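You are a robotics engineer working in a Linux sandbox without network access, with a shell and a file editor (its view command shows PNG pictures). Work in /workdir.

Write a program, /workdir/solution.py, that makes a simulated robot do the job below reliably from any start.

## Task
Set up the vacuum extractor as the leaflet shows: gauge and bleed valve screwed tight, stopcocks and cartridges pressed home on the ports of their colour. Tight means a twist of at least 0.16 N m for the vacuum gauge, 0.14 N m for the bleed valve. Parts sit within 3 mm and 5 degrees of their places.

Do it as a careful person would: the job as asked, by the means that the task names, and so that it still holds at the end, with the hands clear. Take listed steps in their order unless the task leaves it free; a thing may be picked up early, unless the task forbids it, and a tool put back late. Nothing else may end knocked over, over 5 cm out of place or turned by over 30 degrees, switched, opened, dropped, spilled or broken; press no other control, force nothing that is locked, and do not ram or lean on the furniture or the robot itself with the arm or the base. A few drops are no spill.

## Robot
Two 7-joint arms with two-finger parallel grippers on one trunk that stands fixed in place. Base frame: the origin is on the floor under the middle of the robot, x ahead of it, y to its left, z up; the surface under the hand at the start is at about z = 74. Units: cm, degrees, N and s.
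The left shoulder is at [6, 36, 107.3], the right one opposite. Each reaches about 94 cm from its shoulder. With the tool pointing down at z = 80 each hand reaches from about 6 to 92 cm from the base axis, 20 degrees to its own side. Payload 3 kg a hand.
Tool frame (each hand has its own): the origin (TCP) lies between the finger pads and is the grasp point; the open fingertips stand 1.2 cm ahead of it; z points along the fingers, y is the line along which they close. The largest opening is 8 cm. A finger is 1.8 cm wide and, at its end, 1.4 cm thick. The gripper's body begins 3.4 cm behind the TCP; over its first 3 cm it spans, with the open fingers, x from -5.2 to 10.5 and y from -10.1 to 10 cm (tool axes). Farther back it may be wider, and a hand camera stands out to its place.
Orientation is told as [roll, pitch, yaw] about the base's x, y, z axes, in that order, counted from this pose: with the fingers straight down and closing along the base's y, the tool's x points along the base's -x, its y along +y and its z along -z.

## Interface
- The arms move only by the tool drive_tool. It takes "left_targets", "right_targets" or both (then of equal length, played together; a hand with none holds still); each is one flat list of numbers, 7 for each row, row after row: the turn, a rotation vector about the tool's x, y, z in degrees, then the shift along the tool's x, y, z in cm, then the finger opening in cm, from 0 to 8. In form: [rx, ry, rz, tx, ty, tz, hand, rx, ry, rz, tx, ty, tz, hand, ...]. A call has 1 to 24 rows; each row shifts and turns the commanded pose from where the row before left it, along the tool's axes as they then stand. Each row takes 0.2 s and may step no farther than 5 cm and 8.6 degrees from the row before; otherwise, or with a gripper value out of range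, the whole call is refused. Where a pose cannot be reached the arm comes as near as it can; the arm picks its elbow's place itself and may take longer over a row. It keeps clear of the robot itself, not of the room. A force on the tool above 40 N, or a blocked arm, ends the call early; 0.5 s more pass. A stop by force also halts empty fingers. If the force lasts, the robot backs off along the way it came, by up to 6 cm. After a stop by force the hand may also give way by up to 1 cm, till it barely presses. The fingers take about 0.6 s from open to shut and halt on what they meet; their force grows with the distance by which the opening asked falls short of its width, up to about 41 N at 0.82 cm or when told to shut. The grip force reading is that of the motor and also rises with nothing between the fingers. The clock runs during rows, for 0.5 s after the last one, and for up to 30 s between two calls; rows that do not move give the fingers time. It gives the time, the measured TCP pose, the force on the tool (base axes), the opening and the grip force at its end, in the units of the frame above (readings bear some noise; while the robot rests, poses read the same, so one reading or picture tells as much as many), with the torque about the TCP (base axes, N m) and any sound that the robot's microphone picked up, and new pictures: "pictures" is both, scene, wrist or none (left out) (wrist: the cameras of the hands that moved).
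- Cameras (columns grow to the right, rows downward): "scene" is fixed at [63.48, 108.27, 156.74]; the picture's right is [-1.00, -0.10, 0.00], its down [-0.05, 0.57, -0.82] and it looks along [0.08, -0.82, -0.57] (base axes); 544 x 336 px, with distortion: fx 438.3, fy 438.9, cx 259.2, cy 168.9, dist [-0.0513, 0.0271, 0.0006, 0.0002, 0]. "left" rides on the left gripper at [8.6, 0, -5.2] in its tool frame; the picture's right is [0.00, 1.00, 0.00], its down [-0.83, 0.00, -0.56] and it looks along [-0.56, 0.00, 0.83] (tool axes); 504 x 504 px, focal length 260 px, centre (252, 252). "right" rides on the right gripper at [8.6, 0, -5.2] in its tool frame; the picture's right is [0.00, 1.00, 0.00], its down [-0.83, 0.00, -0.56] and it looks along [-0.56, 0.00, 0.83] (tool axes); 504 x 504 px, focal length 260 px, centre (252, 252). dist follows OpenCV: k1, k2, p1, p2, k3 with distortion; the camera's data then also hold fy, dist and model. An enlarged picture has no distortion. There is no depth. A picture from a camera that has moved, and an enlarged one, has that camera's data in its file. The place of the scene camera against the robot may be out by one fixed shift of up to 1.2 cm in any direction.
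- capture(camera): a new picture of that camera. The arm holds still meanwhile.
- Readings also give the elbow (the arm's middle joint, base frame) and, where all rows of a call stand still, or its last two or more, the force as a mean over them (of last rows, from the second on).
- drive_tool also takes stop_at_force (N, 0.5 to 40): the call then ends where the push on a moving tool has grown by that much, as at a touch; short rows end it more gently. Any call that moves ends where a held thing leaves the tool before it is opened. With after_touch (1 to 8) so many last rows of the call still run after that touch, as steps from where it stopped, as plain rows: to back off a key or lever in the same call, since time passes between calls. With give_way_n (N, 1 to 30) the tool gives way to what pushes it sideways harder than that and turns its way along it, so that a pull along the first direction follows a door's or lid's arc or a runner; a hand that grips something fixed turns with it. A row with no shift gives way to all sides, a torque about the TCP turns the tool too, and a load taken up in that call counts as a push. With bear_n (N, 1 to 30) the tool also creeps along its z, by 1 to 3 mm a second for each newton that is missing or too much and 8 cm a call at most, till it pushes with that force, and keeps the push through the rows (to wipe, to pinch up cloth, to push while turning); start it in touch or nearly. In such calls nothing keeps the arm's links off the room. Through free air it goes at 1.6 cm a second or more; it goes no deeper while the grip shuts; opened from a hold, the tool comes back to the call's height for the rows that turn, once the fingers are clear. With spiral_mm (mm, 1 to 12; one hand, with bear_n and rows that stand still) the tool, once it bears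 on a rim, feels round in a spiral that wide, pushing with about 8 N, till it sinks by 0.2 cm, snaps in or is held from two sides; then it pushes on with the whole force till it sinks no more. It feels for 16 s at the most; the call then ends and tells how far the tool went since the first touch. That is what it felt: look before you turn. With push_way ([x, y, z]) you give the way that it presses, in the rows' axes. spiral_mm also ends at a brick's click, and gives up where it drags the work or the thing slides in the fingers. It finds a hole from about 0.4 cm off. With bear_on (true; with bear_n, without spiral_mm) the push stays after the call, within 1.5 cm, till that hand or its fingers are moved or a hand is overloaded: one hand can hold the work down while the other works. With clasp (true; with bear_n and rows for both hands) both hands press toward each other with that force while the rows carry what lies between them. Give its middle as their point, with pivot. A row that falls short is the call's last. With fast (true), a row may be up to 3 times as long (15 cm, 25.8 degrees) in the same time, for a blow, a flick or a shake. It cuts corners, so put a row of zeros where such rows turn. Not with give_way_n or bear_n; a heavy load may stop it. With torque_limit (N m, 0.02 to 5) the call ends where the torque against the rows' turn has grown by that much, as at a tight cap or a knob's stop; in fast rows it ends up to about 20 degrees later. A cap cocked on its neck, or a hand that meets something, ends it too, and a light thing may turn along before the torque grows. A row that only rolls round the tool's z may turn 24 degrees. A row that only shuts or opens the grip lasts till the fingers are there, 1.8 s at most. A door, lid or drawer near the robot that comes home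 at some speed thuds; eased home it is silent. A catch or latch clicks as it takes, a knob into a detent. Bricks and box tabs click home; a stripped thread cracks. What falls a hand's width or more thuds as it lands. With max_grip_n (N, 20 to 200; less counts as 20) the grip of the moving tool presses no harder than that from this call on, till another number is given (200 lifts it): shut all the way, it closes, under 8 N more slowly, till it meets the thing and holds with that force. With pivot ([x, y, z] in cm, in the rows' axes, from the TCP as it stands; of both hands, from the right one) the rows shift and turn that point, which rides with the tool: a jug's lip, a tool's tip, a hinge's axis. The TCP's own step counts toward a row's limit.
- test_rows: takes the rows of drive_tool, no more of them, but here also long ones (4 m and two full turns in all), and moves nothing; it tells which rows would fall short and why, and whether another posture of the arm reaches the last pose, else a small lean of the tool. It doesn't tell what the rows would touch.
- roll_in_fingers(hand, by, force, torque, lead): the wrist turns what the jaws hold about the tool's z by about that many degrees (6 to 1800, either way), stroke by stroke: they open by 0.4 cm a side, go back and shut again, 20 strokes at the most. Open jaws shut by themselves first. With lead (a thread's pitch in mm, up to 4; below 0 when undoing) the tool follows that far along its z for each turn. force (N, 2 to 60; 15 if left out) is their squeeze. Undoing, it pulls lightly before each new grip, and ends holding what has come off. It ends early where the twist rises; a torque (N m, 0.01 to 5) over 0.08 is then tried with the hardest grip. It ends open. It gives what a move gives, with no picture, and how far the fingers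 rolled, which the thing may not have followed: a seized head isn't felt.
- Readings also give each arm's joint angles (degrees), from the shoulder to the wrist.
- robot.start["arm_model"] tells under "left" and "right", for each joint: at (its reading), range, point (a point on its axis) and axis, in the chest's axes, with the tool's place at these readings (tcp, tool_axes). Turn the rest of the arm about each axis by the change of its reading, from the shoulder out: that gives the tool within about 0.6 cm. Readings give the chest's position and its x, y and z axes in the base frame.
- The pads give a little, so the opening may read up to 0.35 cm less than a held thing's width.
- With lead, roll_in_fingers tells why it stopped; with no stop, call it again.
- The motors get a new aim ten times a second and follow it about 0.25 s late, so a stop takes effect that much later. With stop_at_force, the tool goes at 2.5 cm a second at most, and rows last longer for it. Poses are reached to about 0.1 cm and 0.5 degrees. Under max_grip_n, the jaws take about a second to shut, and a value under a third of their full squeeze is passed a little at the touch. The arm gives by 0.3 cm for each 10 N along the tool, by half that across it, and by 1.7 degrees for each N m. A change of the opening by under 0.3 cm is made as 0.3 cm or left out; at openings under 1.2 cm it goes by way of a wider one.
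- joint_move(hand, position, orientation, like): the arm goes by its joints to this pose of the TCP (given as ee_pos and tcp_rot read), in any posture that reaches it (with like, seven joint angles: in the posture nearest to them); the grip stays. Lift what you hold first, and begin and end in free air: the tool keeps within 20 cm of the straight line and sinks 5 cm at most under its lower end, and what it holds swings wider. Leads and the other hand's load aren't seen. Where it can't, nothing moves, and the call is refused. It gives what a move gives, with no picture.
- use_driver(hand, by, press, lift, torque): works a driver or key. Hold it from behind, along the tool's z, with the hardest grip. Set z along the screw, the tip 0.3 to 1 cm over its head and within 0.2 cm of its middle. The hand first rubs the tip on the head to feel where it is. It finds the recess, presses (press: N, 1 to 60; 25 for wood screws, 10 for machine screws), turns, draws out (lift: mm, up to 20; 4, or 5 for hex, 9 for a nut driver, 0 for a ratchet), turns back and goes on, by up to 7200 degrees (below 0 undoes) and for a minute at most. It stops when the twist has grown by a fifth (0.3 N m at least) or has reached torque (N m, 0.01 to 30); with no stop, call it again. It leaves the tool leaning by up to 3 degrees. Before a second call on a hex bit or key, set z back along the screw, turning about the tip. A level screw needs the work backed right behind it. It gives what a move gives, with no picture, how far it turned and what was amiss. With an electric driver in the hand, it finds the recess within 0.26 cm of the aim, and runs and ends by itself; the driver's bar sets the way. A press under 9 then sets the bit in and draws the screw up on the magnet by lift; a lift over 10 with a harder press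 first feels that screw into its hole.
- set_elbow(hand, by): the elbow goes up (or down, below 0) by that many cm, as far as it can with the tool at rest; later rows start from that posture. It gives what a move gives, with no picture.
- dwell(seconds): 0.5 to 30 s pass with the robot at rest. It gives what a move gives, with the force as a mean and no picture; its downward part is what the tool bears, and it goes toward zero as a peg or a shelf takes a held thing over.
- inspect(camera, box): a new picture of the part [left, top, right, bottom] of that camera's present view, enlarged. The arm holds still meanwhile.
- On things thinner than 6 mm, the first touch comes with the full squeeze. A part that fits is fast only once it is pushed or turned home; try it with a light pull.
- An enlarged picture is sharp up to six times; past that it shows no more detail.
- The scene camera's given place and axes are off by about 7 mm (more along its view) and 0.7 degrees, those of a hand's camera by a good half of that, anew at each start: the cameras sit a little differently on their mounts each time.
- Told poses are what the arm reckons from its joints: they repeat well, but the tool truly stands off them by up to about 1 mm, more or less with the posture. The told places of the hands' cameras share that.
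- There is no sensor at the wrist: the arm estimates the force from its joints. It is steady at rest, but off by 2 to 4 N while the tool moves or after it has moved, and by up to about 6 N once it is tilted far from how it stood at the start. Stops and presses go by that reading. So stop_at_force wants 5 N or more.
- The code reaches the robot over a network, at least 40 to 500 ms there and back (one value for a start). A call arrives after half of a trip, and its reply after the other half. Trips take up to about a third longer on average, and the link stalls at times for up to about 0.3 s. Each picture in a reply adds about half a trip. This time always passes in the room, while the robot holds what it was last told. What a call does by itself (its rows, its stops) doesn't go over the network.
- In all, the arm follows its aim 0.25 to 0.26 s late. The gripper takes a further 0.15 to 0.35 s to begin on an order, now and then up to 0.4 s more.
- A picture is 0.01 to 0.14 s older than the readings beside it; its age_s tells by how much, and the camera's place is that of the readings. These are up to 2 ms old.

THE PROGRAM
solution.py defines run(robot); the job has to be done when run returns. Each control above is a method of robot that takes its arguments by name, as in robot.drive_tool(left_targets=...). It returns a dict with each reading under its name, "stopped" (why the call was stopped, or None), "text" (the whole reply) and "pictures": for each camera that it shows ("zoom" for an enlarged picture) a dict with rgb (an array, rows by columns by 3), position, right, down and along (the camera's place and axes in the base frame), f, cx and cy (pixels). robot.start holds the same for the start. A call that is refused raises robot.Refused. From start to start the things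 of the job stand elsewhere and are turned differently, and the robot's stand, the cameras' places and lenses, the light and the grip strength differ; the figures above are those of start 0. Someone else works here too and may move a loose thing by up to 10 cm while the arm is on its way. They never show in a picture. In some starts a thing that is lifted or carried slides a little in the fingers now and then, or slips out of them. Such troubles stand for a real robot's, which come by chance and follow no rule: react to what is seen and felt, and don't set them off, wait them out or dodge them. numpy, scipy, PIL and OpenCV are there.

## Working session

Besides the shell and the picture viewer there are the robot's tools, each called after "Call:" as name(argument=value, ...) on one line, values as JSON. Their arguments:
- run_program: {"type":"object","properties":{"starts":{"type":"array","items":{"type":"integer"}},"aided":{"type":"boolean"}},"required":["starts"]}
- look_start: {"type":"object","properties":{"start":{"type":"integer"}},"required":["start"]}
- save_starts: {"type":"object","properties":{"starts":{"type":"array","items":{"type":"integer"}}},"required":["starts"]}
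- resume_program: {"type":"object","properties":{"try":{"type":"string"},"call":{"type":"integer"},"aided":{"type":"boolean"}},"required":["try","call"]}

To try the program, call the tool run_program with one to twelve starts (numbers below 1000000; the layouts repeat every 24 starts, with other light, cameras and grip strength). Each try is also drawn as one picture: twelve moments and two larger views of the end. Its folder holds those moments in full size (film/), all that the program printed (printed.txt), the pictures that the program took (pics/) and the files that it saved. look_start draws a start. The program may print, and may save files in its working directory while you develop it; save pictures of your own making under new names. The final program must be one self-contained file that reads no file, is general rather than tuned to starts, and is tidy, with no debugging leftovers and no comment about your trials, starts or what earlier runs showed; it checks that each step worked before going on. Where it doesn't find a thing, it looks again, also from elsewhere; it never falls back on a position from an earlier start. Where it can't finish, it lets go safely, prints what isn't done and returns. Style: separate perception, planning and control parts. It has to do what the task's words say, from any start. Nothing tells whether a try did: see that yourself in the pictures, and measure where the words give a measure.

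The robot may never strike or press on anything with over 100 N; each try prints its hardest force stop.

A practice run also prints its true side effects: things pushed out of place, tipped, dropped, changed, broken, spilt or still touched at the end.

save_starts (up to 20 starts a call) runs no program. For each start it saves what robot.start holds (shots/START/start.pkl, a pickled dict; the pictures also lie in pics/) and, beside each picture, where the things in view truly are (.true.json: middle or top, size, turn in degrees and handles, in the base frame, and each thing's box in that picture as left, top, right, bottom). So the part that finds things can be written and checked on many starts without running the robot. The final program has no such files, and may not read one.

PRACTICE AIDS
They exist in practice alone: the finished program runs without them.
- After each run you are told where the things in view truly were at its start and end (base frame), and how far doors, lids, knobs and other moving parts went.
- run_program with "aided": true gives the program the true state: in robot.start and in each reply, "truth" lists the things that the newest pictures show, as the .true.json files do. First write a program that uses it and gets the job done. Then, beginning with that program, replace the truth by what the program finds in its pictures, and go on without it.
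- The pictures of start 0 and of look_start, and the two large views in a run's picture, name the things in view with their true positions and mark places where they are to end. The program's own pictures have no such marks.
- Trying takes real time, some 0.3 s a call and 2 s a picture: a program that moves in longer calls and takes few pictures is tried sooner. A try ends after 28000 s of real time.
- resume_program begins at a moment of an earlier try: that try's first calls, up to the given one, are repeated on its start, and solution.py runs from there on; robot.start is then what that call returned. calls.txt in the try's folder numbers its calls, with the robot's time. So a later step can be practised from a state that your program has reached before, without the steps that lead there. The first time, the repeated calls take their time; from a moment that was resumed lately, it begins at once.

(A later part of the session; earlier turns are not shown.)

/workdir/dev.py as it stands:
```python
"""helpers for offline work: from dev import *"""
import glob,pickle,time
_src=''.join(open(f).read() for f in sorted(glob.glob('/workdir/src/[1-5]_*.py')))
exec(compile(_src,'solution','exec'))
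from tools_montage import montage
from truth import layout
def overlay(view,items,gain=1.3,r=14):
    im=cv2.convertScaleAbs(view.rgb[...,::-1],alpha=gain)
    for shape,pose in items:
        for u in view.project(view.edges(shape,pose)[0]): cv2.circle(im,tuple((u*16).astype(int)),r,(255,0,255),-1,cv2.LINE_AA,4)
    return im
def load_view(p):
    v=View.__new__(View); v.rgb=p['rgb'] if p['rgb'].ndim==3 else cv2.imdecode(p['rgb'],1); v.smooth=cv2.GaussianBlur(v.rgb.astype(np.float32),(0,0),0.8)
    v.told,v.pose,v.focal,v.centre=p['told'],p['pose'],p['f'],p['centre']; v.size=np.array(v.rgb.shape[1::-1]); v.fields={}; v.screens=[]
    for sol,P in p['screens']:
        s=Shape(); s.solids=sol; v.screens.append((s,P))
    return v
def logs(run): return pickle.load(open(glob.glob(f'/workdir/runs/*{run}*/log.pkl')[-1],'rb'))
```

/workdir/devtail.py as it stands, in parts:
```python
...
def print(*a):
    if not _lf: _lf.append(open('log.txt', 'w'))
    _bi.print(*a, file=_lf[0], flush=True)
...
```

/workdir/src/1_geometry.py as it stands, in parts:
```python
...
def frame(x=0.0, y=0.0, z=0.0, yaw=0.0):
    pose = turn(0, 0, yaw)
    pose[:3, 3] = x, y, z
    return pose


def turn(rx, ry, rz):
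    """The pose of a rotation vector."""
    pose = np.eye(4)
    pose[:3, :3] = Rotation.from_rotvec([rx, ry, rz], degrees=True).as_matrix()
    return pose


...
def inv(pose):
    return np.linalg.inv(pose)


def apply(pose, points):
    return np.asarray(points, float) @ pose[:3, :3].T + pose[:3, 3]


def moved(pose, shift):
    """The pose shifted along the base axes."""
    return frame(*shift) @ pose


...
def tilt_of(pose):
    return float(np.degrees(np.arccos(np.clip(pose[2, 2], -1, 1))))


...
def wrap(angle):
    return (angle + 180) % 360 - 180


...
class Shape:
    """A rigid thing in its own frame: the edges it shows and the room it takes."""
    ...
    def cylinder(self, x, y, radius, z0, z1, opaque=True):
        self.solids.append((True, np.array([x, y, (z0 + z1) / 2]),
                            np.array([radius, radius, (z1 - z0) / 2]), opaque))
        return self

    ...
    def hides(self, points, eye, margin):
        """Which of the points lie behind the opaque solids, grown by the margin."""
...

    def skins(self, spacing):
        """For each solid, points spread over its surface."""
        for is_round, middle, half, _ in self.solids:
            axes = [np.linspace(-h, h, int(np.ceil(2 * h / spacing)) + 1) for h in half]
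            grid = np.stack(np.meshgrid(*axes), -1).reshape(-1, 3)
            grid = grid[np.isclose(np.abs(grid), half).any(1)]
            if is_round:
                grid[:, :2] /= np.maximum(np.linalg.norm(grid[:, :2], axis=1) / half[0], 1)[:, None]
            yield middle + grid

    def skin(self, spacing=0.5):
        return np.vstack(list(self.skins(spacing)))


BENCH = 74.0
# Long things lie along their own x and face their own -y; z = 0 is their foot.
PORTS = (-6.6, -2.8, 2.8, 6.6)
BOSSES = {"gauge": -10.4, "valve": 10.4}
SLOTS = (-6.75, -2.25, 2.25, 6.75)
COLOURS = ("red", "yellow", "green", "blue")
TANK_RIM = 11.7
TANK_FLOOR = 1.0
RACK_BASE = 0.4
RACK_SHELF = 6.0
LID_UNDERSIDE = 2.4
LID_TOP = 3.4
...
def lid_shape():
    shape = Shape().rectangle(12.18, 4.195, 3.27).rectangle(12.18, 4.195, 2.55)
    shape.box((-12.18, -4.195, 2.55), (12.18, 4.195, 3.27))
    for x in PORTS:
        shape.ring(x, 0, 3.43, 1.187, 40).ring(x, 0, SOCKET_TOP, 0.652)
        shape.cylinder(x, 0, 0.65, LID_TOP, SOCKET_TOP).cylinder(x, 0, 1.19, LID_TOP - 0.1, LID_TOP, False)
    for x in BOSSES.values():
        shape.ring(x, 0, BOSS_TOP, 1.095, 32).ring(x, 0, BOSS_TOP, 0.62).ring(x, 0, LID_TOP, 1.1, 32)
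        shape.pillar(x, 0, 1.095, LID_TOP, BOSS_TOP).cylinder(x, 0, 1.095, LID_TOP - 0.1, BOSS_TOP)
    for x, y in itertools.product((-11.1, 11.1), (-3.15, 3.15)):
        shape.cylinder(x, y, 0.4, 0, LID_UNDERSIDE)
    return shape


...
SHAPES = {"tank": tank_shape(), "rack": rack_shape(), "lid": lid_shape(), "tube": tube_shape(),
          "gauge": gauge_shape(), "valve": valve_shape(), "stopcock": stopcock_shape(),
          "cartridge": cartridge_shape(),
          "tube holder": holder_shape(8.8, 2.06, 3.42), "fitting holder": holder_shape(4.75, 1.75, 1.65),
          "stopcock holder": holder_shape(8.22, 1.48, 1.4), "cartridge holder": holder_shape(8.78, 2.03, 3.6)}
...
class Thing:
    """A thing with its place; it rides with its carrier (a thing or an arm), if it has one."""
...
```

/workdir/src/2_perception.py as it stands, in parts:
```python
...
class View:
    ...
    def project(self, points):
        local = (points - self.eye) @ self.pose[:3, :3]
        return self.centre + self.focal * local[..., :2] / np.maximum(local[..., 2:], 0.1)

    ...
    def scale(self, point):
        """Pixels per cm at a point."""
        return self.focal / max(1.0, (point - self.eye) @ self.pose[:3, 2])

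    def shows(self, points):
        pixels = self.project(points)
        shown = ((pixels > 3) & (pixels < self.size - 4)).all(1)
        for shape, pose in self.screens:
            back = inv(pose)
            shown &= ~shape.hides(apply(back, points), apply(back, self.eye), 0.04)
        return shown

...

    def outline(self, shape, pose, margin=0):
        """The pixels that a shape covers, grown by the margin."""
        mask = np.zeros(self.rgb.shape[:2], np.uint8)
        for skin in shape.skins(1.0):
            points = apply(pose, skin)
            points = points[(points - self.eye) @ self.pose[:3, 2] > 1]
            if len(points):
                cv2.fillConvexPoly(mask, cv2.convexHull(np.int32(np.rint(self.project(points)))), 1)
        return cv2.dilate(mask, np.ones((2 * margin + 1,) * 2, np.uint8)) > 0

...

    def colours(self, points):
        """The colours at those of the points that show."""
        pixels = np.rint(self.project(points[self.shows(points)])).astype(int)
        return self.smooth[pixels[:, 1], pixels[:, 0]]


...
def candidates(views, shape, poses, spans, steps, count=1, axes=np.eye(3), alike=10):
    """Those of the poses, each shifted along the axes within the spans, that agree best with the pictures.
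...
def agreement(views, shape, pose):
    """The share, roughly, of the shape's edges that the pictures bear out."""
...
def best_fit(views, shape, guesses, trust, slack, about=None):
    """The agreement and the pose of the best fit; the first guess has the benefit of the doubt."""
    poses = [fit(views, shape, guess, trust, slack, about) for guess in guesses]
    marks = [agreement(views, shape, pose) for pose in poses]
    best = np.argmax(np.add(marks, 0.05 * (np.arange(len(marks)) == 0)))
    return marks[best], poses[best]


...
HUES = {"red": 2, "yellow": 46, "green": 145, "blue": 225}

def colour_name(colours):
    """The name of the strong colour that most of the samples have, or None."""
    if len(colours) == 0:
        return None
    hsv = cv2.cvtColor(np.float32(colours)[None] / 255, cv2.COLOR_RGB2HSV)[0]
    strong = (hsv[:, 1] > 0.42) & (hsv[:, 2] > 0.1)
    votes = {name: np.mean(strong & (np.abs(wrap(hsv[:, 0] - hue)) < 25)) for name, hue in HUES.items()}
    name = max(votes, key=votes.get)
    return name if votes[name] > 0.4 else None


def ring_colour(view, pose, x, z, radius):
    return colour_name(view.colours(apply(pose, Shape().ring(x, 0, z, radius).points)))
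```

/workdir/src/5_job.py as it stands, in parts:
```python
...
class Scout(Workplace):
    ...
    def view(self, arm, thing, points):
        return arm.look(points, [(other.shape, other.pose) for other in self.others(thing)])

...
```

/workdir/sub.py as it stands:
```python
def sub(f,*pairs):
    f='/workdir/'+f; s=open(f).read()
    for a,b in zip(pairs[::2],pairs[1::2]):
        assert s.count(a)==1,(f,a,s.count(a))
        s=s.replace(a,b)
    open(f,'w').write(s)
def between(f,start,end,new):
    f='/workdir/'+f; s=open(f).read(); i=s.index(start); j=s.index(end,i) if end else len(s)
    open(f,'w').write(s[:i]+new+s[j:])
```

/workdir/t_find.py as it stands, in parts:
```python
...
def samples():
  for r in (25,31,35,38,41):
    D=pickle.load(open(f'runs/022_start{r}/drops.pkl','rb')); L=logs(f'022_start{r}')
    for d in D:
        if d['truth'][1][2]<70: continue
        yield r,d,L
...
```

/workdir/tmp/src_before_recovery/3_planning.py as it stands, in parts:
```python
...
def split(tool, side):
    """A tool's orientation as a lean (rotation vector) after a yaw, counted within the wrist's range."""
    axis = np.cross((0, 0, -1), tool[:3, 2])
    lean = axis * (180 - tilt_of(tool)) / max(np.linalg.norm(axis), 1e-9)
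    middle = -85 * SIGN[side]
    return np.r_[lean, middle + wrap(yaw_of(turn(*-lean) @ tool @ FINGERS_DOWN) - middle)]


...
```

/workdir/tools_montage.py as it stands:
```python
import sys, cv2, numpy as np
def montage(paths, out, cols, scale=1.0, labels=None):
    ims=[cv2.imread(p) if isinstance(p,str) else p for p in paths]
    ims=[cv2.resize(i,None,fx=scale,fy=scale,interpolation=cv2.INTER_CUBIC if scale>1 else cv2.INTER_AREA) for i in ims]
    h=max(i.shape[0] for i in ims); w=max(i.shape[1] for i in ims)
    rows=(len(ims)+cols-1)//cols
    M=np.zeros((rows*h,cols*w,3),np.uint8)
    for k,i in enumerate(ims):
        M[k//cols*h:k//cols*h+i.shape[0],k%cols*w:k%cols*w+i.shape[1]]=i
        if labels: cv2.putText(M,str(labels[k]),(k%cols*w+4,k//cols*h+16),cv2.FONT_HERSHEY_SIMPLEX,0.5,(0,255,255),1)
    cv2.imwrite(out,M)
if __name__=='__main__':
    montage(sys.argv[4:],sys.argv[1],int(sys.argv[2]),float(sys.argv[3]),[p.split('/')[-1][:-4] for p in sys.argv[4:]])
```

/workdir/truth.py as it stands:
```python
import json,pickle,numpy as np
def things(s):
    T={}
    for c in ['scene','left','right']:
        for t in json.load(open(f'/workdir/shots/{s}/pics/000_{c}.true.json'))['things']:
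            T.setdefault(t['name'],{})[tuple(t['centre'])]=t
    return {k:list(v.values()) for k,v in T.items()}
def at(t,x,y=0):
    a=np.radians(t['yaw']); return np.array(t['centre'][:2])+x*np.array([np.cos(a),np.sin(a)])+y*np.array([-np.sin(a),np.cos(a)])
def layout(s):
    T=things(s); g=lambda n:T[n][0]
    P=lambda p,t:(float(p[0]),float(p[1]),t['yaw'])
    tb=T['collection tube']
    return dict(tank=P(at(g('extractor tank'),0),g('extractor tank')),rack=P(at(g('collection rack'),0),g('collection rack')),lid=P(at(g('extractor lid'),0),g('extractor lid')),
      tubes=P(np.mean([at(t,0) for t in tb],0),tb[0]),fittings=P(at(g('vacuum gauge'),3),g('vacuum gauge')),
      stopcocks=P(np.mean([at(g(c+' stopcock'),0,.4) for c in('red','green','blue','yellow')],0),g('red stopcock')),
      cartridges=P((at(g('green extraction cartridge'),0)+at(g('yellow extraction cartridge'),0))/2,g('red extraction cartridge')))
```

View /workdir/tmp/m.png

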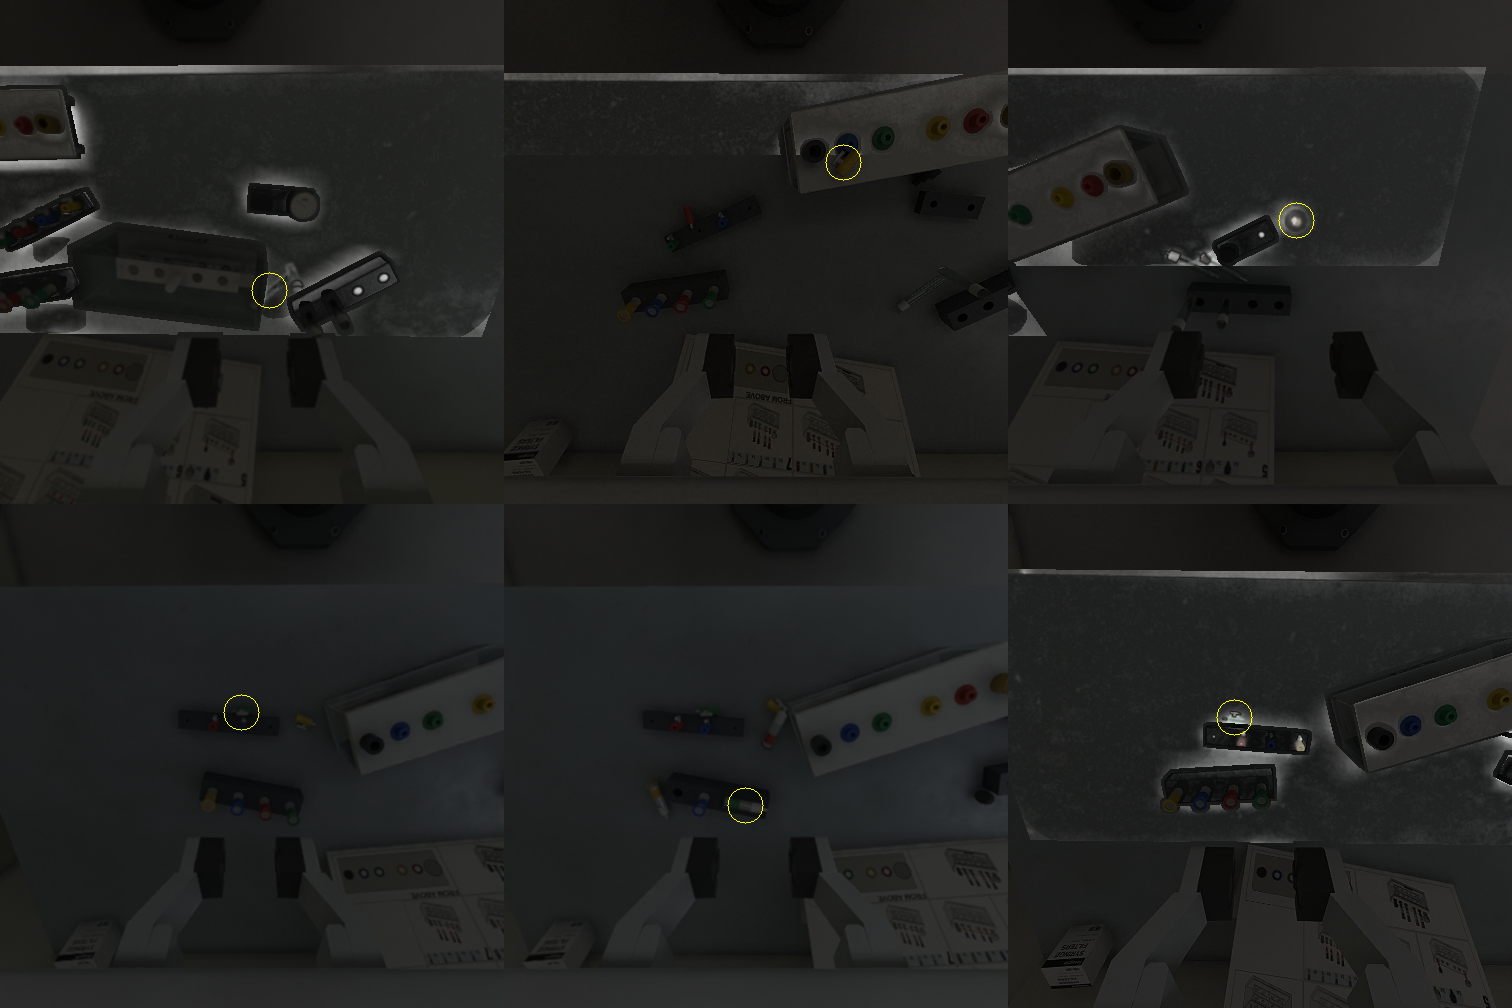

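```bash
cd /workdir && cat > _e.py <<'E'
from sub import *
between('src/2_perception.py','    def outline(self','    def colours(','')
between('src/1_geometry.py','    def skins(self','BENCH = ','''    def skin(self, spacing=0.5):
        """Points spread over the surface of the solids."""
        skin = []
        for is_round, middle, half, _ in self.solids:
            axes = [np.linspace(-h, h, int(np.ceil(2 * h / spacing)) + 1) for h in half]
            grid = np.stack(np.meshgrid(*axes), -1).reshape(-1, 3)
            grid = grid[np.isclose(np.abs(grid), half).any(1)]
            if is_round:
                grid[:, :2] /= np.maximum(np.linalg.norm(grid[:, :2], axis=1) / half[0], 1)[:, None]
            skin.append(middle + grid)
        return np.vstack(skin)


''')
sub('src/1_geometry.py','.cylinder(x, 0, 1.19, LID_TOP - 0.1, LID_TOP, False)','')
between('src/2_perception.py','def colour_name(','def ring_colour','''def hue_masks(rgb):
    """For each strong colour, the pixels that have it."""
    hue, saturation, value = cv2.split(cv2.cvtColor(np.float32(rgb) / 255, cv2.COLOR_RGB2HSV))
    return {name: (saturation > 0.42) & (value > 0.1) & (np.abs(wrap(hue - own)) < 25) for name, own in HUES.items()}


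def colour_name(colours):
    """The name of the strong colour that most of the samples have, or None."""
    if len(colours) == 0:
        return None
    votes = {name: mask.mean() for name, mask in hue_masks(colours[None]).items()}
    name = max(votes, key=votes.get)
    return name if votes[name] > 0.4 else None


''')
E
python _e.py && cat >> t_find.py <<'E'
def telltales(view, tones, known):
    """Points over the bench where the picture has one of the tones and no known thing accounts for it."""
    x, y = np.meshgrid(np.arange(51, 96, 0.25), np.arange(-60, 60, 0.25))
    points = np.dstack([x, y, np.full(x.shape, BENCH + 1)])
    rgb = cv2.remap(view.smooth, np.float32(view.project(points)), None, cv2.INTER_LINEAR, borderMode=cv2.BORDER_REPLICATE)
    grey = rgb.mean(2)
    contrast = grey / (cv2.medianBlur(np.uint8(grey), 61) + 1.0)
    masks = {**hue_masks(rgb), "white": contrast > 1.15, "black": contrast < 0.55}
    mask = np.any([masks[tone] for tone in tones], axis=0)
    weight = np.float32(mask)
    weight[mask] = view.shows(points[mask])
    for thing in known:
        back = inv(thing.pose)
        hidden = thing.shape.hides(apply(back, points[mask]), apply(back, view.eye), 0.4)
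        weight[mask] *= np.where(hidden, 0.15 if thing.kind in ('lid','tube holder','stopcock holder','cartridge holder','fitting holder') else 0, 1)
    weight = cv2.GaussianBlur(weight, (0, 0), 2.5)
    found=[]
    while weight.max() > 0.03 and len(found)<12:
        best = np.unravel_index(weight.argmax(), weight.shape)
        found.append((points[best],weight[best]))
        weight[np.linalg.norm(points - points[best], axis=2) < 3.5] = 0
    return found
def known_of(d):
    K=[Thing(k,P) for k,P in d['things']]
    for n,c,yaw,tilt in d['earlier']:
        t=Thing('tube',frame(*c)); h={'tube':4.5,'ridg':3.5}.get(n[-5:-1] if 'cartr' in n else n[-4:],2) if tilt>20 or 'tube' in n or 'cartr' in n else 1.5
        t.shape=Shape().cylinder(0,0,h if tilt>20 else 1.2,-1 if tilt>20 else -h,1 if tilt>20 else h+.4); t.kind='old'; K.append(t)
    return K
TONES={'tube':('white',),'gauge':('white','yellow'),'valve':('black',)}
E
sed -i 's/^if __name__==.__main__.:/if 0:/' t_find.py && cat > _t.py <<'E'
from t_find import *
ims=[]
for r,d,L in samples():
    c=np.array(d['truth'][1]); kind=d['kind']; out=[]
    if d['truth'][3]<6: continue
    for i in d['views'][:2]:
        v=load_view(L[i]); t0=time.time(); vis=v.shows(c[None])[0]; v.screens=v.screens[:1]
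        C=telltales(v,TONES.get(kind,(d['colour'],)),known_of(d))
        e=[np.linalg.norm(v.project(p)-v.project(c))/v.scale(c) for p,w in C]
        k=[j for j,x in enumerate(e) if x<{'tube':4.5,'cartridge':3.2}.get(kind,2)]
        out.append('%s/%d%s'%(('%d(%.1f w%.2f)'%(k[0],e[k[0]],C[k[0]][1]) if k else '--'),len(C),'' if vis else ' hid'))
    print(r,kind,d['colour'],d['truth'][1:],out,'%.1fs'%(time.time()-t0),flush=True)
E
python _t.py
```

```text
25 tube None ([85.0, 21.2, 74.8], 43.0, 90) ['11(3.7 w0.40)/12', '1(3.6 w0.62)/12'] 0.2s
25 tube None ([82.4, 12.1, 76.2], -8.0, 90) ['--/12 hid', '--/12 hid'] 0.2s
25 tube None ([79.7, 16.0, 83.9], -31.0, 49) ['--/12', '--/12'] 0.2s
25 gauge None ([58.0, 23.4, 75.9], -53.0, 180) ['4(1.0 w0.78)/12', '4(0.6 w0.93)/12'] 0.1s
25 valve None ([64.5, 17.7, 75.1], 67.0, 69) ['0(0.3 w0.98)/12', '0(0.5 w0.97)/12'] 0.1s
25 stopcock red ([71.1, -18.7, 75.1], -79.0, 95) ['0(0.5 w0.69)/1', '0(0.5 w0.68)/3'] 0.0s
25 stopcock yellow ([62.8, 1.1, 87.2], -128.0, 90) ['--/0', '--/0'] 0.0s
25 stopcock green ([71.8, -20.8, 75.7], -161.0, 180) ['--/0', '--/0'] 0.0s
25 cartridge red ([74.8, 11.7, 74.9], -175.0, 87) ['0(1.9 w0.64)/1', '0(1.5 w0.64)/2'] 0.0s
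25 cartridge yellow ([83.9, -27.7, 79.3], -86.0, 41) ['0(0.5 w0.12)/1', '1(0.9 w0.12)/2'] 0.0s
25 cartridge green ([70.2, -5.9, 74.9], -90.0, 87) ['0(1.7 w0.51)/1', '0(2.0 w0.50)/1'] 0.0s
31 tube None ([80.4, 24.5, 74.8], 148.0, 90) ['4(3.4 w0.65)/12', '10(3.6 w0.65)/12'] 0.2s
31 tube None ([80.0, 19.3, 74.8], 152.0, 90) ['8(3.4 w0.64)/12', '--/12'] 0.2s
31 gauge None ([72.1, 36.5, 75.9], 109.0, 180) ['4(0.2 w0.44)/12', '6(0.0 w0.44)/12'] 0.1s
31 valve None ([75.6, 1.2, 75.8], 59.0, 180) ['--/12 hid', '0(0.6 w0.56)/12'] 0.1s
31 stopcock red ([77.0, -6.9, 74.5], 116.0, 90) ['0(0.6 w0.64)/2', '0(0.6 w0.63)/2'] 0.0s
31 stopcock yellow ([63.9, -8.7, 74.5], -58.0, 90) ['0(0.5 w0.68)/4', '0(0.7 w0.68)/4'] 0.0s
31 cartridge red ([63.5, -28.3, 74.9], -73.0, 87) ['0(2.2 w0.67)/2', '0(2.1 w0.64)/2'] 0.0s
31 cartridge yellow ([77.2, -32.5, 74.9], 13.0, 87) ['0(1.9 w0.71)/1', '0(1.9 w0.71)/5'] 0.0s
31 cartridge green ([78.9, -13.6, 77.3], -101.0, 132) ['0(2.1 w0.52)/2', '0(2.0 w0.54)/2'] 0.0s
35 valve None ([85.1, 28.7, 75.1], -2.0, 69) ['0(1.3 w0.83)/12', '0(1.6 w0.84)/12'] 0.1s
35 stopcock yellow ([71.7, -10.4, 74.5], -21.0, 90) ['0(0.6 w0.67)/3', '0(0.7 w0.67)/2'] 0.0s
35 stopcock green ([69.6, -20.7, 75.0], 1.0, 90) ['0(1.2 w0.17)/2', '0(1.4 w0.11)/2'] 0.0s
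35 cartridge red ([72.0, -9.5, 75.6], -126.0, 99) ['1(2.4 w0.09)/2', '0(2.3 w0.16)/2'] 0.0s
35 cartridge yellow ([86.0, -30.2, 74.9], -75.0, 87) ['0(1.8 w0.63)/2', '0(2.0 w0.63)/2'] 0.0s
35 cartridge green ([84.7, -14.3, 78.4], -18.0, 86) ['0(2.0 w0.10)/2', '0(1.9 w0.10)/2'] 0.0s
38 tube None ([91.8, 12.2, 74.8], 156.0, 90) ['11(3.4 w0.61)/12 hid', '--/12'] 0.2s
38 tube None ([81.0, 15.4, 74.8], 0.0, 90) ['11(3.4 w0.62)/12', '--/12'] 0.2s
38 tube None ([76.4, 8.0, 74.8], -46.0, 90) ['--/12', '--/12'] 0.2s
38 stopcock yellow ([63.7, -11.7, 75.0], -133.0, 110) ['0(0.6 w0.66)/2', '0(0.6 w0.65)/3'] 0.0s
38 cartridge red ([95.4, -29.0, 74.9], -114.0, 87) ['--/0 hid', '0(1.7 w0.56)/2'] 0.0s
38 cartridge yellow ([72.2, -10.7, 74.9], 84.0, 87) ['0(2.0 w0.61)/2', '0(2.1 w0.61)/3'] 0.0s
41 stopcock green ([71.0, -22.2, 74.5], 172.0, 90) ['0(0.6 w0.62)/2', '0(0.6 w0.60)/2'] 0.0s
41 cartridge red ([73.9, -7.9, 74.9], -92.0, 87) ['0(1.8 w0.63)/2', '0(1.6 w0.66)/2'] 0.0s
41 cartridge yellow ([78.0, -16.1, 74.9], 0.0, 87) ['0(1.9 w0.73)/2', '0(2.1 w0.71)/4'] 0.0s
41 cartridge green ([74.6, -6.2, 75.6], 101.0, 71) ['--/1', '--/0'] 0.0s
```

```bash
cd /workdir && python - <<'E'
from sub import *
sub('t_find.py','''    contrast = grey / (cv2.medianBlur(np.uint8(grey), 61) + 1.0)
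    masks = {**hue_masks(rgb), "white": contrast > 1.15, "black": contrast < 0.55}
    mask = np.any([masks[tone] for tone in tones], axis=0)
    weight = np.float32(mask)
    weight[mask] = view.shows(points[mask])
''','''    small, wide = (cv2.morphologyEx(grey, cv2.MORPH_OPEN, np.ones((size, size), np.uint8)) for size in (4, 17))
    masks = {**hue_masks(rgb), "white": np.clip((small / np.maximum(wide, cv2.medianBlur(np.uint8(grey), 61)) - 1.08) * 3, 0, 1),
             "black": grey < 0.55 * cv2.medianBlur(np.uint8(grey), 61)}
    weight = np.float32(np.max([masks[tone] for tone in tones], axis=0))
    mask = weight > 0
    weight[mask] *= view.shows(points[mask])
''')
sub('src/2_perception.py','(saturation > 0.42)','(saturation > 0.36)')
E
python _t.py | grep -E "tube|gauge|green"; cat > _v.py <<'E'
from t_find import *
ims=[]
for r,d,L in samples():
  for i in d['views'][:2]:
    if (r,i) not in ((25,32),(31,25),(38,29),(38,34),(25,96),(41,90)): continue
    c=np.array(d['truth'][1]); kind=d['kind']
    v=load_view(L[i]); v.screens=v.screens[:1]
    C=telltales(v,TONES.get(kind,(d['colour'],)),known_of(d))
    im=overlay(v,[],gain=1.1)
    cv2.circle(im,tuple(v.project(c).astype(int)),14,(0,255,255),1)
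    for j,(p,w) in enumerate(C): cv2.putText(im,str(j),tuple(v.project(p).astype(int)),0,0.4,(255,0,255))
    ims.append(im)
montage(ims,'tmp/m.png',3,1.0,['']*6)
E
python _v.py
```

```text
25 tube None ([85.0, 21.2, 74.8], 43.0, 90) ['--/12', '0(3.7 w0.38)/12'] 0.1s
25 tube None ([82.4, 12.1, 76.2], -8.0, 90) ['--/12 hid', '--/12 hid'] 0.1s
25 tube None ([79.7, 16.0, 83.9], -31.0, 49) ['--/12', '--/12'] 0.1s
25 gauge None ([58.0, 23.4, 75.9], -53.0, 180) ['0(0.2 w0.51)/12', '0(0.5 w0.76)/12'] 0.1s
25 stopcock green ([71.8, -20.8, 75.7], -161.0, 180) ['--/0', '--/0'] 0.0s
25 cartridge green ([70.2, -5.9, 74.9], -90.0, 87) ['0(1.7 w0.56)/1', '0(2.0 w0.58)/1'] 0.0s
31 tube None ([80.4, 24.5, 74.8], 148.0, 90) ['0(3.1 w0.54)/6', '1(3.1 w0.55)/12'] 0.1s
31 tube None ([80.0, 19.3, 74.8], 152.0, 90) ['0(3.1 w0.49)/7', '1(3.4 w0.49)/12'] 0.1s
31 gauge None ([72.1, 36.5, 75.9], 109.0, 180) ['0(0.2 w0.51)/12', '0(0.2 w0.50)/12'] 0.1s
31 cartridge green ([78.9, -13.6, 77.3], -101.0, 132) ['0(2.1 w0.61)/2', '0(2.0 w0.58)/2'] 0.0s
35 stopcock green ([69.6, -20.7, 75.0], 1.0, 90) ['0(1.1 w0.33)/2', '0(1.3 w0.17)/2'] 0.0s
35 cartridge green ([84.7, -14.3, 78.4], -18.0, 86) ['0(2.0 w0.11)/2', '0(1.9 w0.11)/2'] 0.0s
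38 tube None ([91.8, 12.2, 74.8], 156.0, 90) ['5(3.0 w0.39)/12 hid', '2(3.2 w0.28)/12'] 0.1s
38 tube None ([81.0, 15.4, 74.8], 0.0, 90) ['2(3.2 w0.51)/12', '1(3.0 w0.50)/12'] 0.1s
38 tube None ([76.4, 8.0, 74.8], -46.0, 90) ['3(3.0 w0.33)/12', '3(3.2 w0.36)/12'] 0.1s
41 stopcock green ([71.0, -22.2, 74.5], 172.0, 90) ['0(0.6 w0.65)/2', '0(0.6 w0.65)/2'] 0.0s
41 cartridge green ([74.6, -6.2, 75.6], 101.0, 71) ['--/1', '--/0'] 0.0s
```

View /workdir/tmp/m.png

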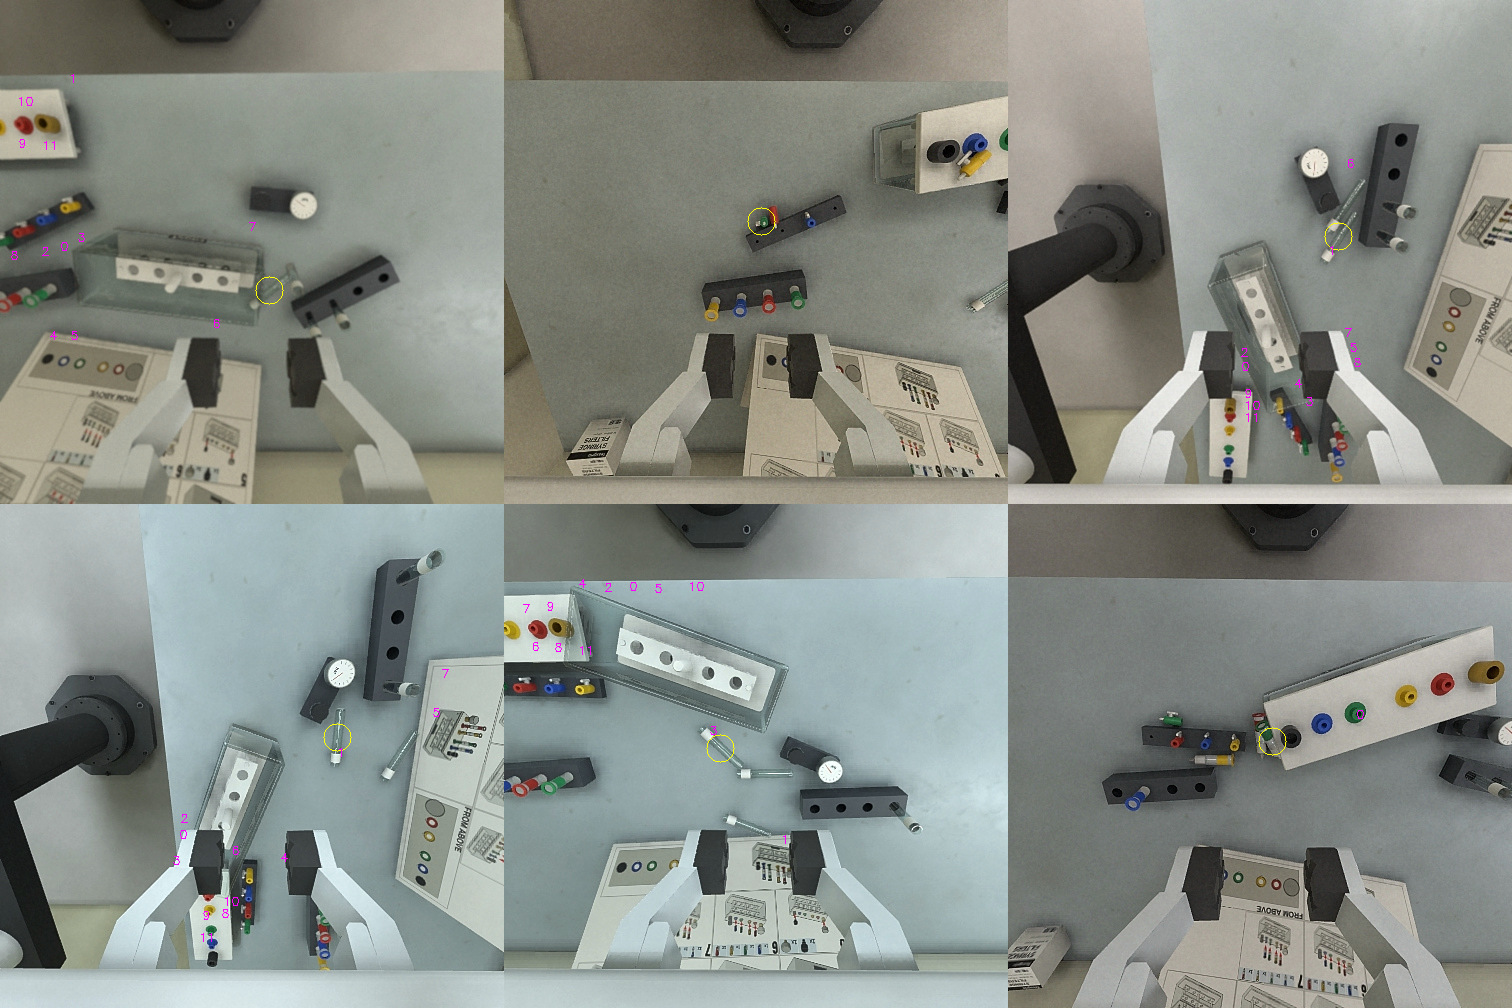

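```bash
cd /workdir && cat > t_pose.py <<'E'
from dev import *
from t_find import samples, known_of, TONES, telltales
import sys
def attitudes(pose, pivot, tilts, step, spins):
    pivot = frame(0, 0, pivot)
    return [pose @ pivot @ turn(tilt * np.cos(side), tilt * np.sin(side), 0) @ turn(0, 0, spin) @ inv(pivot)
            for tilt in tilts for spin in spins
            for side in np.linspace(0, 2 * np.pi, max(1, round(360 * np.sin(np.radians(tilt)) / step)), False)]
ANCH={'tube':8.15,'cartridge':5.9,'stopcock':2.2,'gauge':2.4,'valve':2.6}
LOOSE=(3,3,3,30,30,30)
def fit_loose(views, kind, point, depth):
    shape=SHAPES[kind]; eye=views[0].eye
    ray=(eye-point)/np.linalg.norm(eye-point)
    axes=Rotation.align_vectors([ray],[(0,0,1)])[0].as_matrix().T
    spins=(0,90,180,270) if kind=='stopcock' else (0,)
    start=frame(*point)@frame(0,0,-ANCH[kind])
    lat=2 if kind=='gauge' else 1
    if depth>2: start=moved(start,ray*depth*0.9)
    rough=candidates(views,shape,attitudes(start,ANCH[kind],range(0,181,15),15,spins),(lat,lat,depth),(0.2,0.2,1.5 if len(views)==1 else 0.3),8,axes,20)
    fine=[candidates(views,shape,attitudes(p,ANCH[kind],(0,4,8),4,(0,-30,30) if kind=='stopcock' else (0,)),(.2,.2,.4),(0.1,0.1,0.2),1,axes)[0] for p in rough]
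    out=[best_fit(views,shape,[p],LOOSE,0.25,p@frame(0,0,ANCH[kind])) for p in fine]
    return max(out,key=lambda e:e[0])
if __name__=='__main__':
  ims=[];tags=[]
  for n,(r,d,L) in enumerate(samples()):
    if n%2!=int(sys.argv[1]): continue
    c=np.array(d['truth'][1]); kind=d['kind']; shape=SHAPES[kind]
    V=[load_view(L[i]) for i in d['views'][2:]]
    if len(V)<2 or d['truth'][3]<6: continue
    V=[v for v in V if v.shows(c[None])[0]]
    if not V: print(r,kind,'hidden'); continue
    v=V[0]; sc=v.screens; v.screens=sc[:1]
    C=telltales(v,TONES.get(kind,(d['colour'],)),[Thing(k,P) for k,P in d['things']])
    C=[p for p,w in C if v.shows(p[None])[0] and np.linalg.norm(v.project(p)-v.project(c))/v.scale(c)<{'tube':4.5,'cartridge':3.2}.get(kind,2)]
    if not C: print(r,kind,'no seed'); continue
    t0=time.time(); depth=6 if c[2]>79 else 1.5
    m1,p=fit_loose(V[:1],kind,C[0],depth); t1=time.time()
    V[-1].screens=V[-1].screens[:1]
    m2,q=fit_loose(V,kind,apply(p,(0,0,ANCH[kind])),1.5)
    print(r,kind,d['colour'],d['truth'][1:],len(V),'m1 %.2f e %.2f tilt %.0f | m2 %.2f e %.2f tilt %.0f'%(m1,np.linalg.norm(apply(p,shape.middle)-c),tilt_of(p),m2,np.linalg.norm(apply(q,shape.middle)-c),tilt_of(q)),[round(agreement([v],shape,q),2) for v in V],'%.0fs %.0fs'%(t1-t0,time.time()-t1),flush=True)
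    ims.append(overlay(V[-1],[(shape,q)])); tags.append('%d %s %.2f'%(r,kind,m2))
  montage(ims,'tmp/m%s.png'%sys.argv[1],5,0.6,tags)
E
(OMP_NUM_THREADS=1 python t_pose.py 0 > tmp/o0 2>&1 & OMP_NUM_THREADS=1 python t_pose.py 1 > tmp/o1 2>&1; wait); cat tmp/o0 tmp/o1
```

```text
25 tube hidden
25 gauge None ([58.0, 23.4, 75.9], -53.0, 180) 2 m1 0.49 e 1.76 tilt 1 | m2 0.58 e 1.87 tilt 0 [0.43, 0.73] 1s 3s
25 stopcock red ([71.1, -18.7, 75.1], -79.0, 95) 2 m1 0.71 e 0.69 tilt 95 | m2 0.64 e 0.43 tilt 95 [0.68, 0.59] 2s 5s
25 stopcock green ([71.8, -20.8, 75.7], -161.0, 180) 2 m1 0.65 e 0.41 tilt 179 | m2 0.61 e 0.35 tilt 179 [0.63, 0.59] 2s 5s
25 cartridge yellow ([83.9, -27.7, 79.3], -86.0, 41) 2 m1 0.90 e 0.12 tilt 42 | m2 0.78 e 0.12 tilt 42 [0.88, 0.69] 1s 2s
31 tube None ([80.4, 24.5, 74.8], 148.0, 90) 2 m1 0.38 e 5.87 tilt 75 | m2 0.32 e 6.82 tilt 162 [0.53, 0.09] 1s 2s
31 gauge None ([72.1, 36.5, 75.9], 109.0, 180) 2 m1 0.56 e 1.80 tilt 0 | m2 0.60 e 1.89 tilt 0 [0.55, 0.64] 1s 3s
31 stopcock red ([77.0, -6.9, 74.5], 116.0, 90) 2 m1 0.63 e 0.40 tilt 67 | m2 0.61 e 0.36 tilt 85 [0.71, 0.52] 2s 7s
31 cartridge yellow ([77.2, -32.5, 74.9], 13.0, 87) 2 m1 0.87 e 0.05 tilt 87 | m2 0.80 e 0.07 tilt 87 [0.87, 0.73] 1s 3s
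35 stopcock green ([69.6, -20.7, 75.0], 1.0, 90) 2 m1 0.58 e 0.35 tilt 87 | m2 0.50 e 0.52 tilt 88 [0.5, 0.51] 2s 5s
35 cartridge yellow ([86.0, -30.2, 74.9], -75.0, 87) 2 m1 0.87 e 0.18 tilt 87 | m2 0.83 e 0.16 tilt 87 [0.87, 0.78] 1s 2s
38 tube None ([81.0, 15.4, 74.8], 0.0, 90) 2 m1 0.56 e 1.08 tilt 81 | m2 0.64 e 0.10 tilt 90 [0.61, 0.66] 1s 2s
38 cartridge yellow ([72.2, -10.7, 74.9], 84.0, 87) 2 m1 0.76 e 0.10 tilt 89 | m2 0.75 e 0.06 tilt 88 [0.76, 0.74] 1s 3s
41 stopcock green ([71.0, -22.2, 74.5], 172.0, 90) 2 m1 0.65 e 0.61 tilt 87 | m2 0.61 e 0.47 tilt 86 [0.61, 0.61] 2s 5s
41 cartridge yellow ([78.0, -16.1, 74.9], 0.0, 87) 2 m1 0.67 e 0.13 tilt 88 | m2 0.69 e 0.07 tilt 87 [0.68, 0.7] 1s 2s
25 tube None ([85.0, 21.2, 74.8], 43.0, 90) 2 m1 0.61 e 8.23 tilt 47 | m2 0.54 e 0.16 tilt 90 [0.46, 0.61] 1s 3s
25 tube no seed
25 valve None ([64.5, 17.7, 75.1], 67.0, 69) 1 m1 0.43 e 1.31 tilt 25 | m2 0.43 e 1.31 tilt 25 [0.43] 1s 0s
25 stopcock yellow ([62.8, 1.1, 87.2], -128.0, 90) 2 m1 0.53 e 4.51 tilt 95 | m2 0.34 e 6.02 tilt 34 [0.36, 0.33] 3s 6s
25 cartridge red ([74.8, 11.7, 74.9], -175.0, 87) 2 m1 0.66 e 0.11 tilt 88 | m2 0.70 e 0.11 tilt 88 [0.65, 0.75] 1s 3s
25 cartridge green ([70.2, -5.9, 74.9], -90.0, 87) 2 m1 0.69 e 0.16 tilt 87 | m2 0.66 e 0.17 tilt 87 [0.68, 0.63] 1s 2s
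31 tube None ([80.0, 19.3, 74.8], 152.0, 90) 2 m1 0.52 e 4.41 tilt 166 | m2 0.32 e 4.26 tilt 166 [0.57, 0.09] 1s 2s
31 valve None ([75.6, 1.2, 75.8], 59.0, 180) 1 m1 0.70 e 1.24 tilt 19 | m2 0.71 e 1.21 tilt 19 [0.71] 0s 1s
31 stopcock yellow ([63.9, -8.7, 74.5], -58.0, 90) 2 m1 0.81 e 0.47 tilt 90 | m2 0.76 e 0.36 tilt 90 [0.8, 0.71] 2s 6s
31 cartridge red ([63.5, -28.3, 74.9], -73.0, 87) 2 m1 0.75 e 0.18 tilt 87 | m2 0.72 e 0.04 tilt 87 [0.77, 0.66] 1s 3s
31 cartridge green ([78.9, -13.6, 77.3], -101.0, 132) 2 m1 0.70 e 0.12 tilt 132 | m2 0.74 e 0.09 tilt 133 [0.71, 0.77] 1s 3s
35 valve None ([85.1, 28.7, 75.1], -2.0, 69) 2 m1 0.49 e 0.12 tilt 69 | m2 0.52 e 0.13 tilt 67 [0.48, 0.55] 1s 2s
35 stopcock yellow ([71.7, -10.4, 74.5], -21.0, 90) 2 m1 0.78 e 0.73 tilt 89 | m2 0.76 e 0.52 tilt 91 [0.76, 0.76] 2s 6s
35 cartridge red ([72.0, -9.5, 75.6], -126.0, 99) 2 m1 0.79 e 0.14 tilt 99 | m2 0.73 e 0.15 tilt 99 [0.78, 0.67] 1s 2s
35 cartridge green ([84.7, -14.3, 78.4], -18.0, 86) 2 m1 0.45 e 3.80 tilt 54 | m2 0.41 e 0.46 tilt 89 [0.13, 0.69] 1s 3s
38 tube None ([76.4, 8.0, 74.8], -46.0, 90) 2 m1 0.45 e 3.57 tilt 27 | m2 0.66 e 0.13 tilt 90 [0.62, 0.71] 1s 2s
38 stopcock yellow ([63.7, -11.7, 75.0], -133.0, 110) 2 m1 0.72 e 0.77 tilt 110 | m2 0.71 e 0.40 tilt 105 [0.62, 0.81] 2s 5s
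41 cartridge red ([73.9, -7.9, 74.9], -92.0, 87) 2 m1 0.75 e 0.08 tilt 87 | m2 0.71 e 0.08 tilt 87 [0.74, 0.66] 1s 2s
41 cartridge green ([74.6, -6.2, 75.6], 101.0, 71) 2 m1 0.79 e 0.12 tilt 71 | m2 0.77 e 0.13 tilt 71 [0.79, 0.75] 1s 2s
```

```bash
cd /workdir && cat runs/020*/printed.txt runs/021*/printed.txt runs/022*/log.txt | grep -E "^\s+\[[0-9]+\] (locate|measure)" | python -c "
import sys,re,collections,numpy as np
D=collections.defaultdict(list)
for l in sys.stdin:
    m=re.match(r'\s+\[\d+\] (\w+) (?:red |yellow |green |blue )?([a-z ]+) (-?[\d.]+) ',l); D[m[1],m[2]].append(float(m[3]))
for k in sorted(D): print(k,len(D[k]),np.sort(D[k])[:6],np.percentile(D[k],[10,50]).round(2))
"; cat t_plan.py
```

```text
('locate', 'cartridge holder') 73 [0.63 0.67 0.68 0.68 0.69 0.69] [0.72 0.83]
('locate', 'fitting holder') 38 [0.34 0.53 0.56 0.56 0.57 0.58] [0.57 0.7 ]
('locate', 'lid') 36 [0.84 0.84 0.85 0.86 0.87 0.88] [0.86 0.91]
('locate', 'rack') 18 [0.88 0.88 0.89 0.89 0.9  0.9 ] [0.89 0.91]
('locate', 'stopcock') 2 [0.66 0.81] [0.68 0.74]
('locate', 'stopcock holder') 80 [0.6  0.67 0.68 0.69 0.69 0.7 ] [0.71 0.79]
('locate', 'tank') 284 [0.25 0.27 0.28 0.28 0.28 0.28] [0.54 0.74]
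('locate', 'tube holder') 68 [0.59 0.62 0.62 0.62 0.62 0.62] [0.63 0.7 ]
('measure', 'cartridge') 56 [0.71 0.75 0.77 0.78 0.8  0.8 ] [0.8  0.89]
('measure', 'gauge') 19 [0.67 0.68 0.69 0.71 0.72 0.73] [0.69 0.76]
('measure', 'lid') 18 [0.83 0.83 0.84 0.85 0.86 0.87] [0.84 0.88]
('measure', 'rack') 18 [0.86 0.87 0.87 0.88 0.88 0.89] [0.87 0.9 ]
('measure', 'stopcock') 64 [0.4  0.65 0.67 0.68 0.69 0.7 ] [0.72 0.84]
('measure', 'tube') 68 [0.6  0.67 0.67 0.68 0.68 0.68] [0.69 0.76]
('measure', 'valve') 18 [0.39 0.43 0.44 0.45 0.47 0.48] [0.44 0.5 ]
('measure_held', 'cartridge') 56 [0.39 0.46 0.58 0.58 0.6  0.61] [0.62 0.78]
('measure_held', 'gauge') 12 [0.54 0.57 0.57 0.59 0.6  0.61] [0.57 0.62]
('measure_held', 'lid') 29 [0.66 0.69 0.69 0.7  0.7  0.71] [0.7  0.76]
('measure_held', 'rack') 26 [0.72 0.72 0.73 0.73 0.75 0.75] [0.73 0.8 ]
('measure_held', 'stopcock') 46 [0.35 0.54 0.56 0.57 0.57 0.57] [0.57 0.78]
('measure_held', 'tube') 55 [0.39 0.42 0.42 0.46 0.49 0.49] [0.5  0.69]
('measure_held', 'valve') 12 [0.45 0.51 0.55 0.56 0.57 0.58] [0.51 0.58]
('measure_seat', 'lid') 126 [0.34 0.39 0.42 0.55 0.58 0.62] [0.69 0.82]
('measure_seat', 'rack') 55 [0.33 0.43 0.49 0.53 0.55 0.57] [0.57 0.74]
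('measure_seated', 'cartridge') 38 [0.08 0.2  0.76 0.76 0.78 0.79] [0.77 0.86]
('measure_seated', 'gauge') 11 [0.71 0.78 0.78 0.78 0.78 0.78] [0.78 0.78]
('measure_seated', 'lid') 17 [0.79 0.81 0.81 0.82 0.82 0.83] [0.81 0.85]
('measure_seated', 'rack') 17 [0.67 0.68 0.7  0.72 0.73 0.73] [0.69 0.74]
('measure_seated', 'stopcock') 46 [0.67 0.68 0.75 0.75 0.77 0.77] [0.77 0.86]
('measure_seated', 'tube') 48 [0.15 0.55 0.56 0.56 0.56 0.56] [0.56 0.63]
('measure_seated', 'valve') 12 [0.46 0.5  0.52 0.53 0.53 0.54] [0.5  0.55]
from dev import *
import sys
from multiprocessing import Pool
names=dict(rack='rack',lid='lid',tubes='tube holder',fittings='fitting holder',stopcocks='stopcock holder',cartridges='cartridge holder',tank='tank')
def one(s):
    B={names[k]:Thing(names[k],frame(v[0],v[1],74,v[2])) for k,v in layout(s).items()}
    for n,st in STOCK.items():
        for k,a in st: Thing(k,B[n].pose@frame(*a),B[n])
    roots=list(B.values()); tank=B['tank']; rack,lid=B['rack'],B['lid']
    allt=lambda p:[t for r in roots if r.carrier is None for t in r.family if t not in p.family]
    out=[]; t0=time.time()
    def draw():
        P=plan_tank(tank,allt(tank)); m=min(reach_margin(tool_at(apply(P,(x,0,22)),-60*SIGN[side]),side) for side,x in(("right",PORTS[0]),("left",BOSSES["valve"])))
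        out.append('T(%.0f %.0f %.0f d%.0f m%.1f)'%(P[0,3],P[1,3],yaw_of(P),apart(P,tank.pose)[0],m)); tank.pose=P
    def do(p,seat,car):
        side=SIDE[p.kind]; seat=car.pose@seat
        try:
            h=plan_pick(p,seat,side,allt(p)); c,tl=plan_place(p.kind,inv(h),seat,side,allt(p))
            cl=min(clearance(apply(p.pose@h,hand_shape(WIDTH[p.kind]+.9).skin()),allt(p)),clearance(apply(tl,hand_shape(WIDTH[p.kind]+.7).skin()),allt(p)))
            l=np.linalg.norm(split(p.pose@h,side)[:3]); m=min(reach_margin(p.pose@h,side),reach_margin(raised(tl,8),side))
            out.append(p.kind[0]+('%d'%(yaw_of(h@FINGERS_DOWN).__round__()) if p.kind=='stopcock' else '')+('/%.0f'%l if l>1 else '')+('(m%.1f)'%m if m<2 else '')+('(c%.2f)'%cl if cl<.3 else ''))
        except Trouble: out.append(p.kind+' FAIL')
        p.put(seat,car)
    draw(); do(rack,frame(0,0,1),tank)
    for p,x in zip(sorted(B['tube holder'].load,key=lambda t:-reach_margin(tool_at(t.pose[:3,3]),'left')),sorted(PORTS,key=abs)): do(p,frame(x,0,.4),rack)
    draw(); do(lid,frame(0,0,9.3),tank)
    for p in list(B['fitting holder'].load): do(p,frame(BOSSES[p.kind],0,4.15),lid)
    L=list(B['stopcock holder'].load)
    for i,x in zip((1,3,0,2),PORTS): do(L[i],frame(x,0,3.65),lid)
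    L=list(B['cartridge holder'].load)
    for i,x in zip((2,0,3,1),PORTS): do(L[i],frame(x,0,6.25),lid)
    return '%d %s %.0fs'%(s,' '.join(out),time.time()-t0)
with Pool(4) as P: print('\n'.join(P.map(one,range(24))))
```

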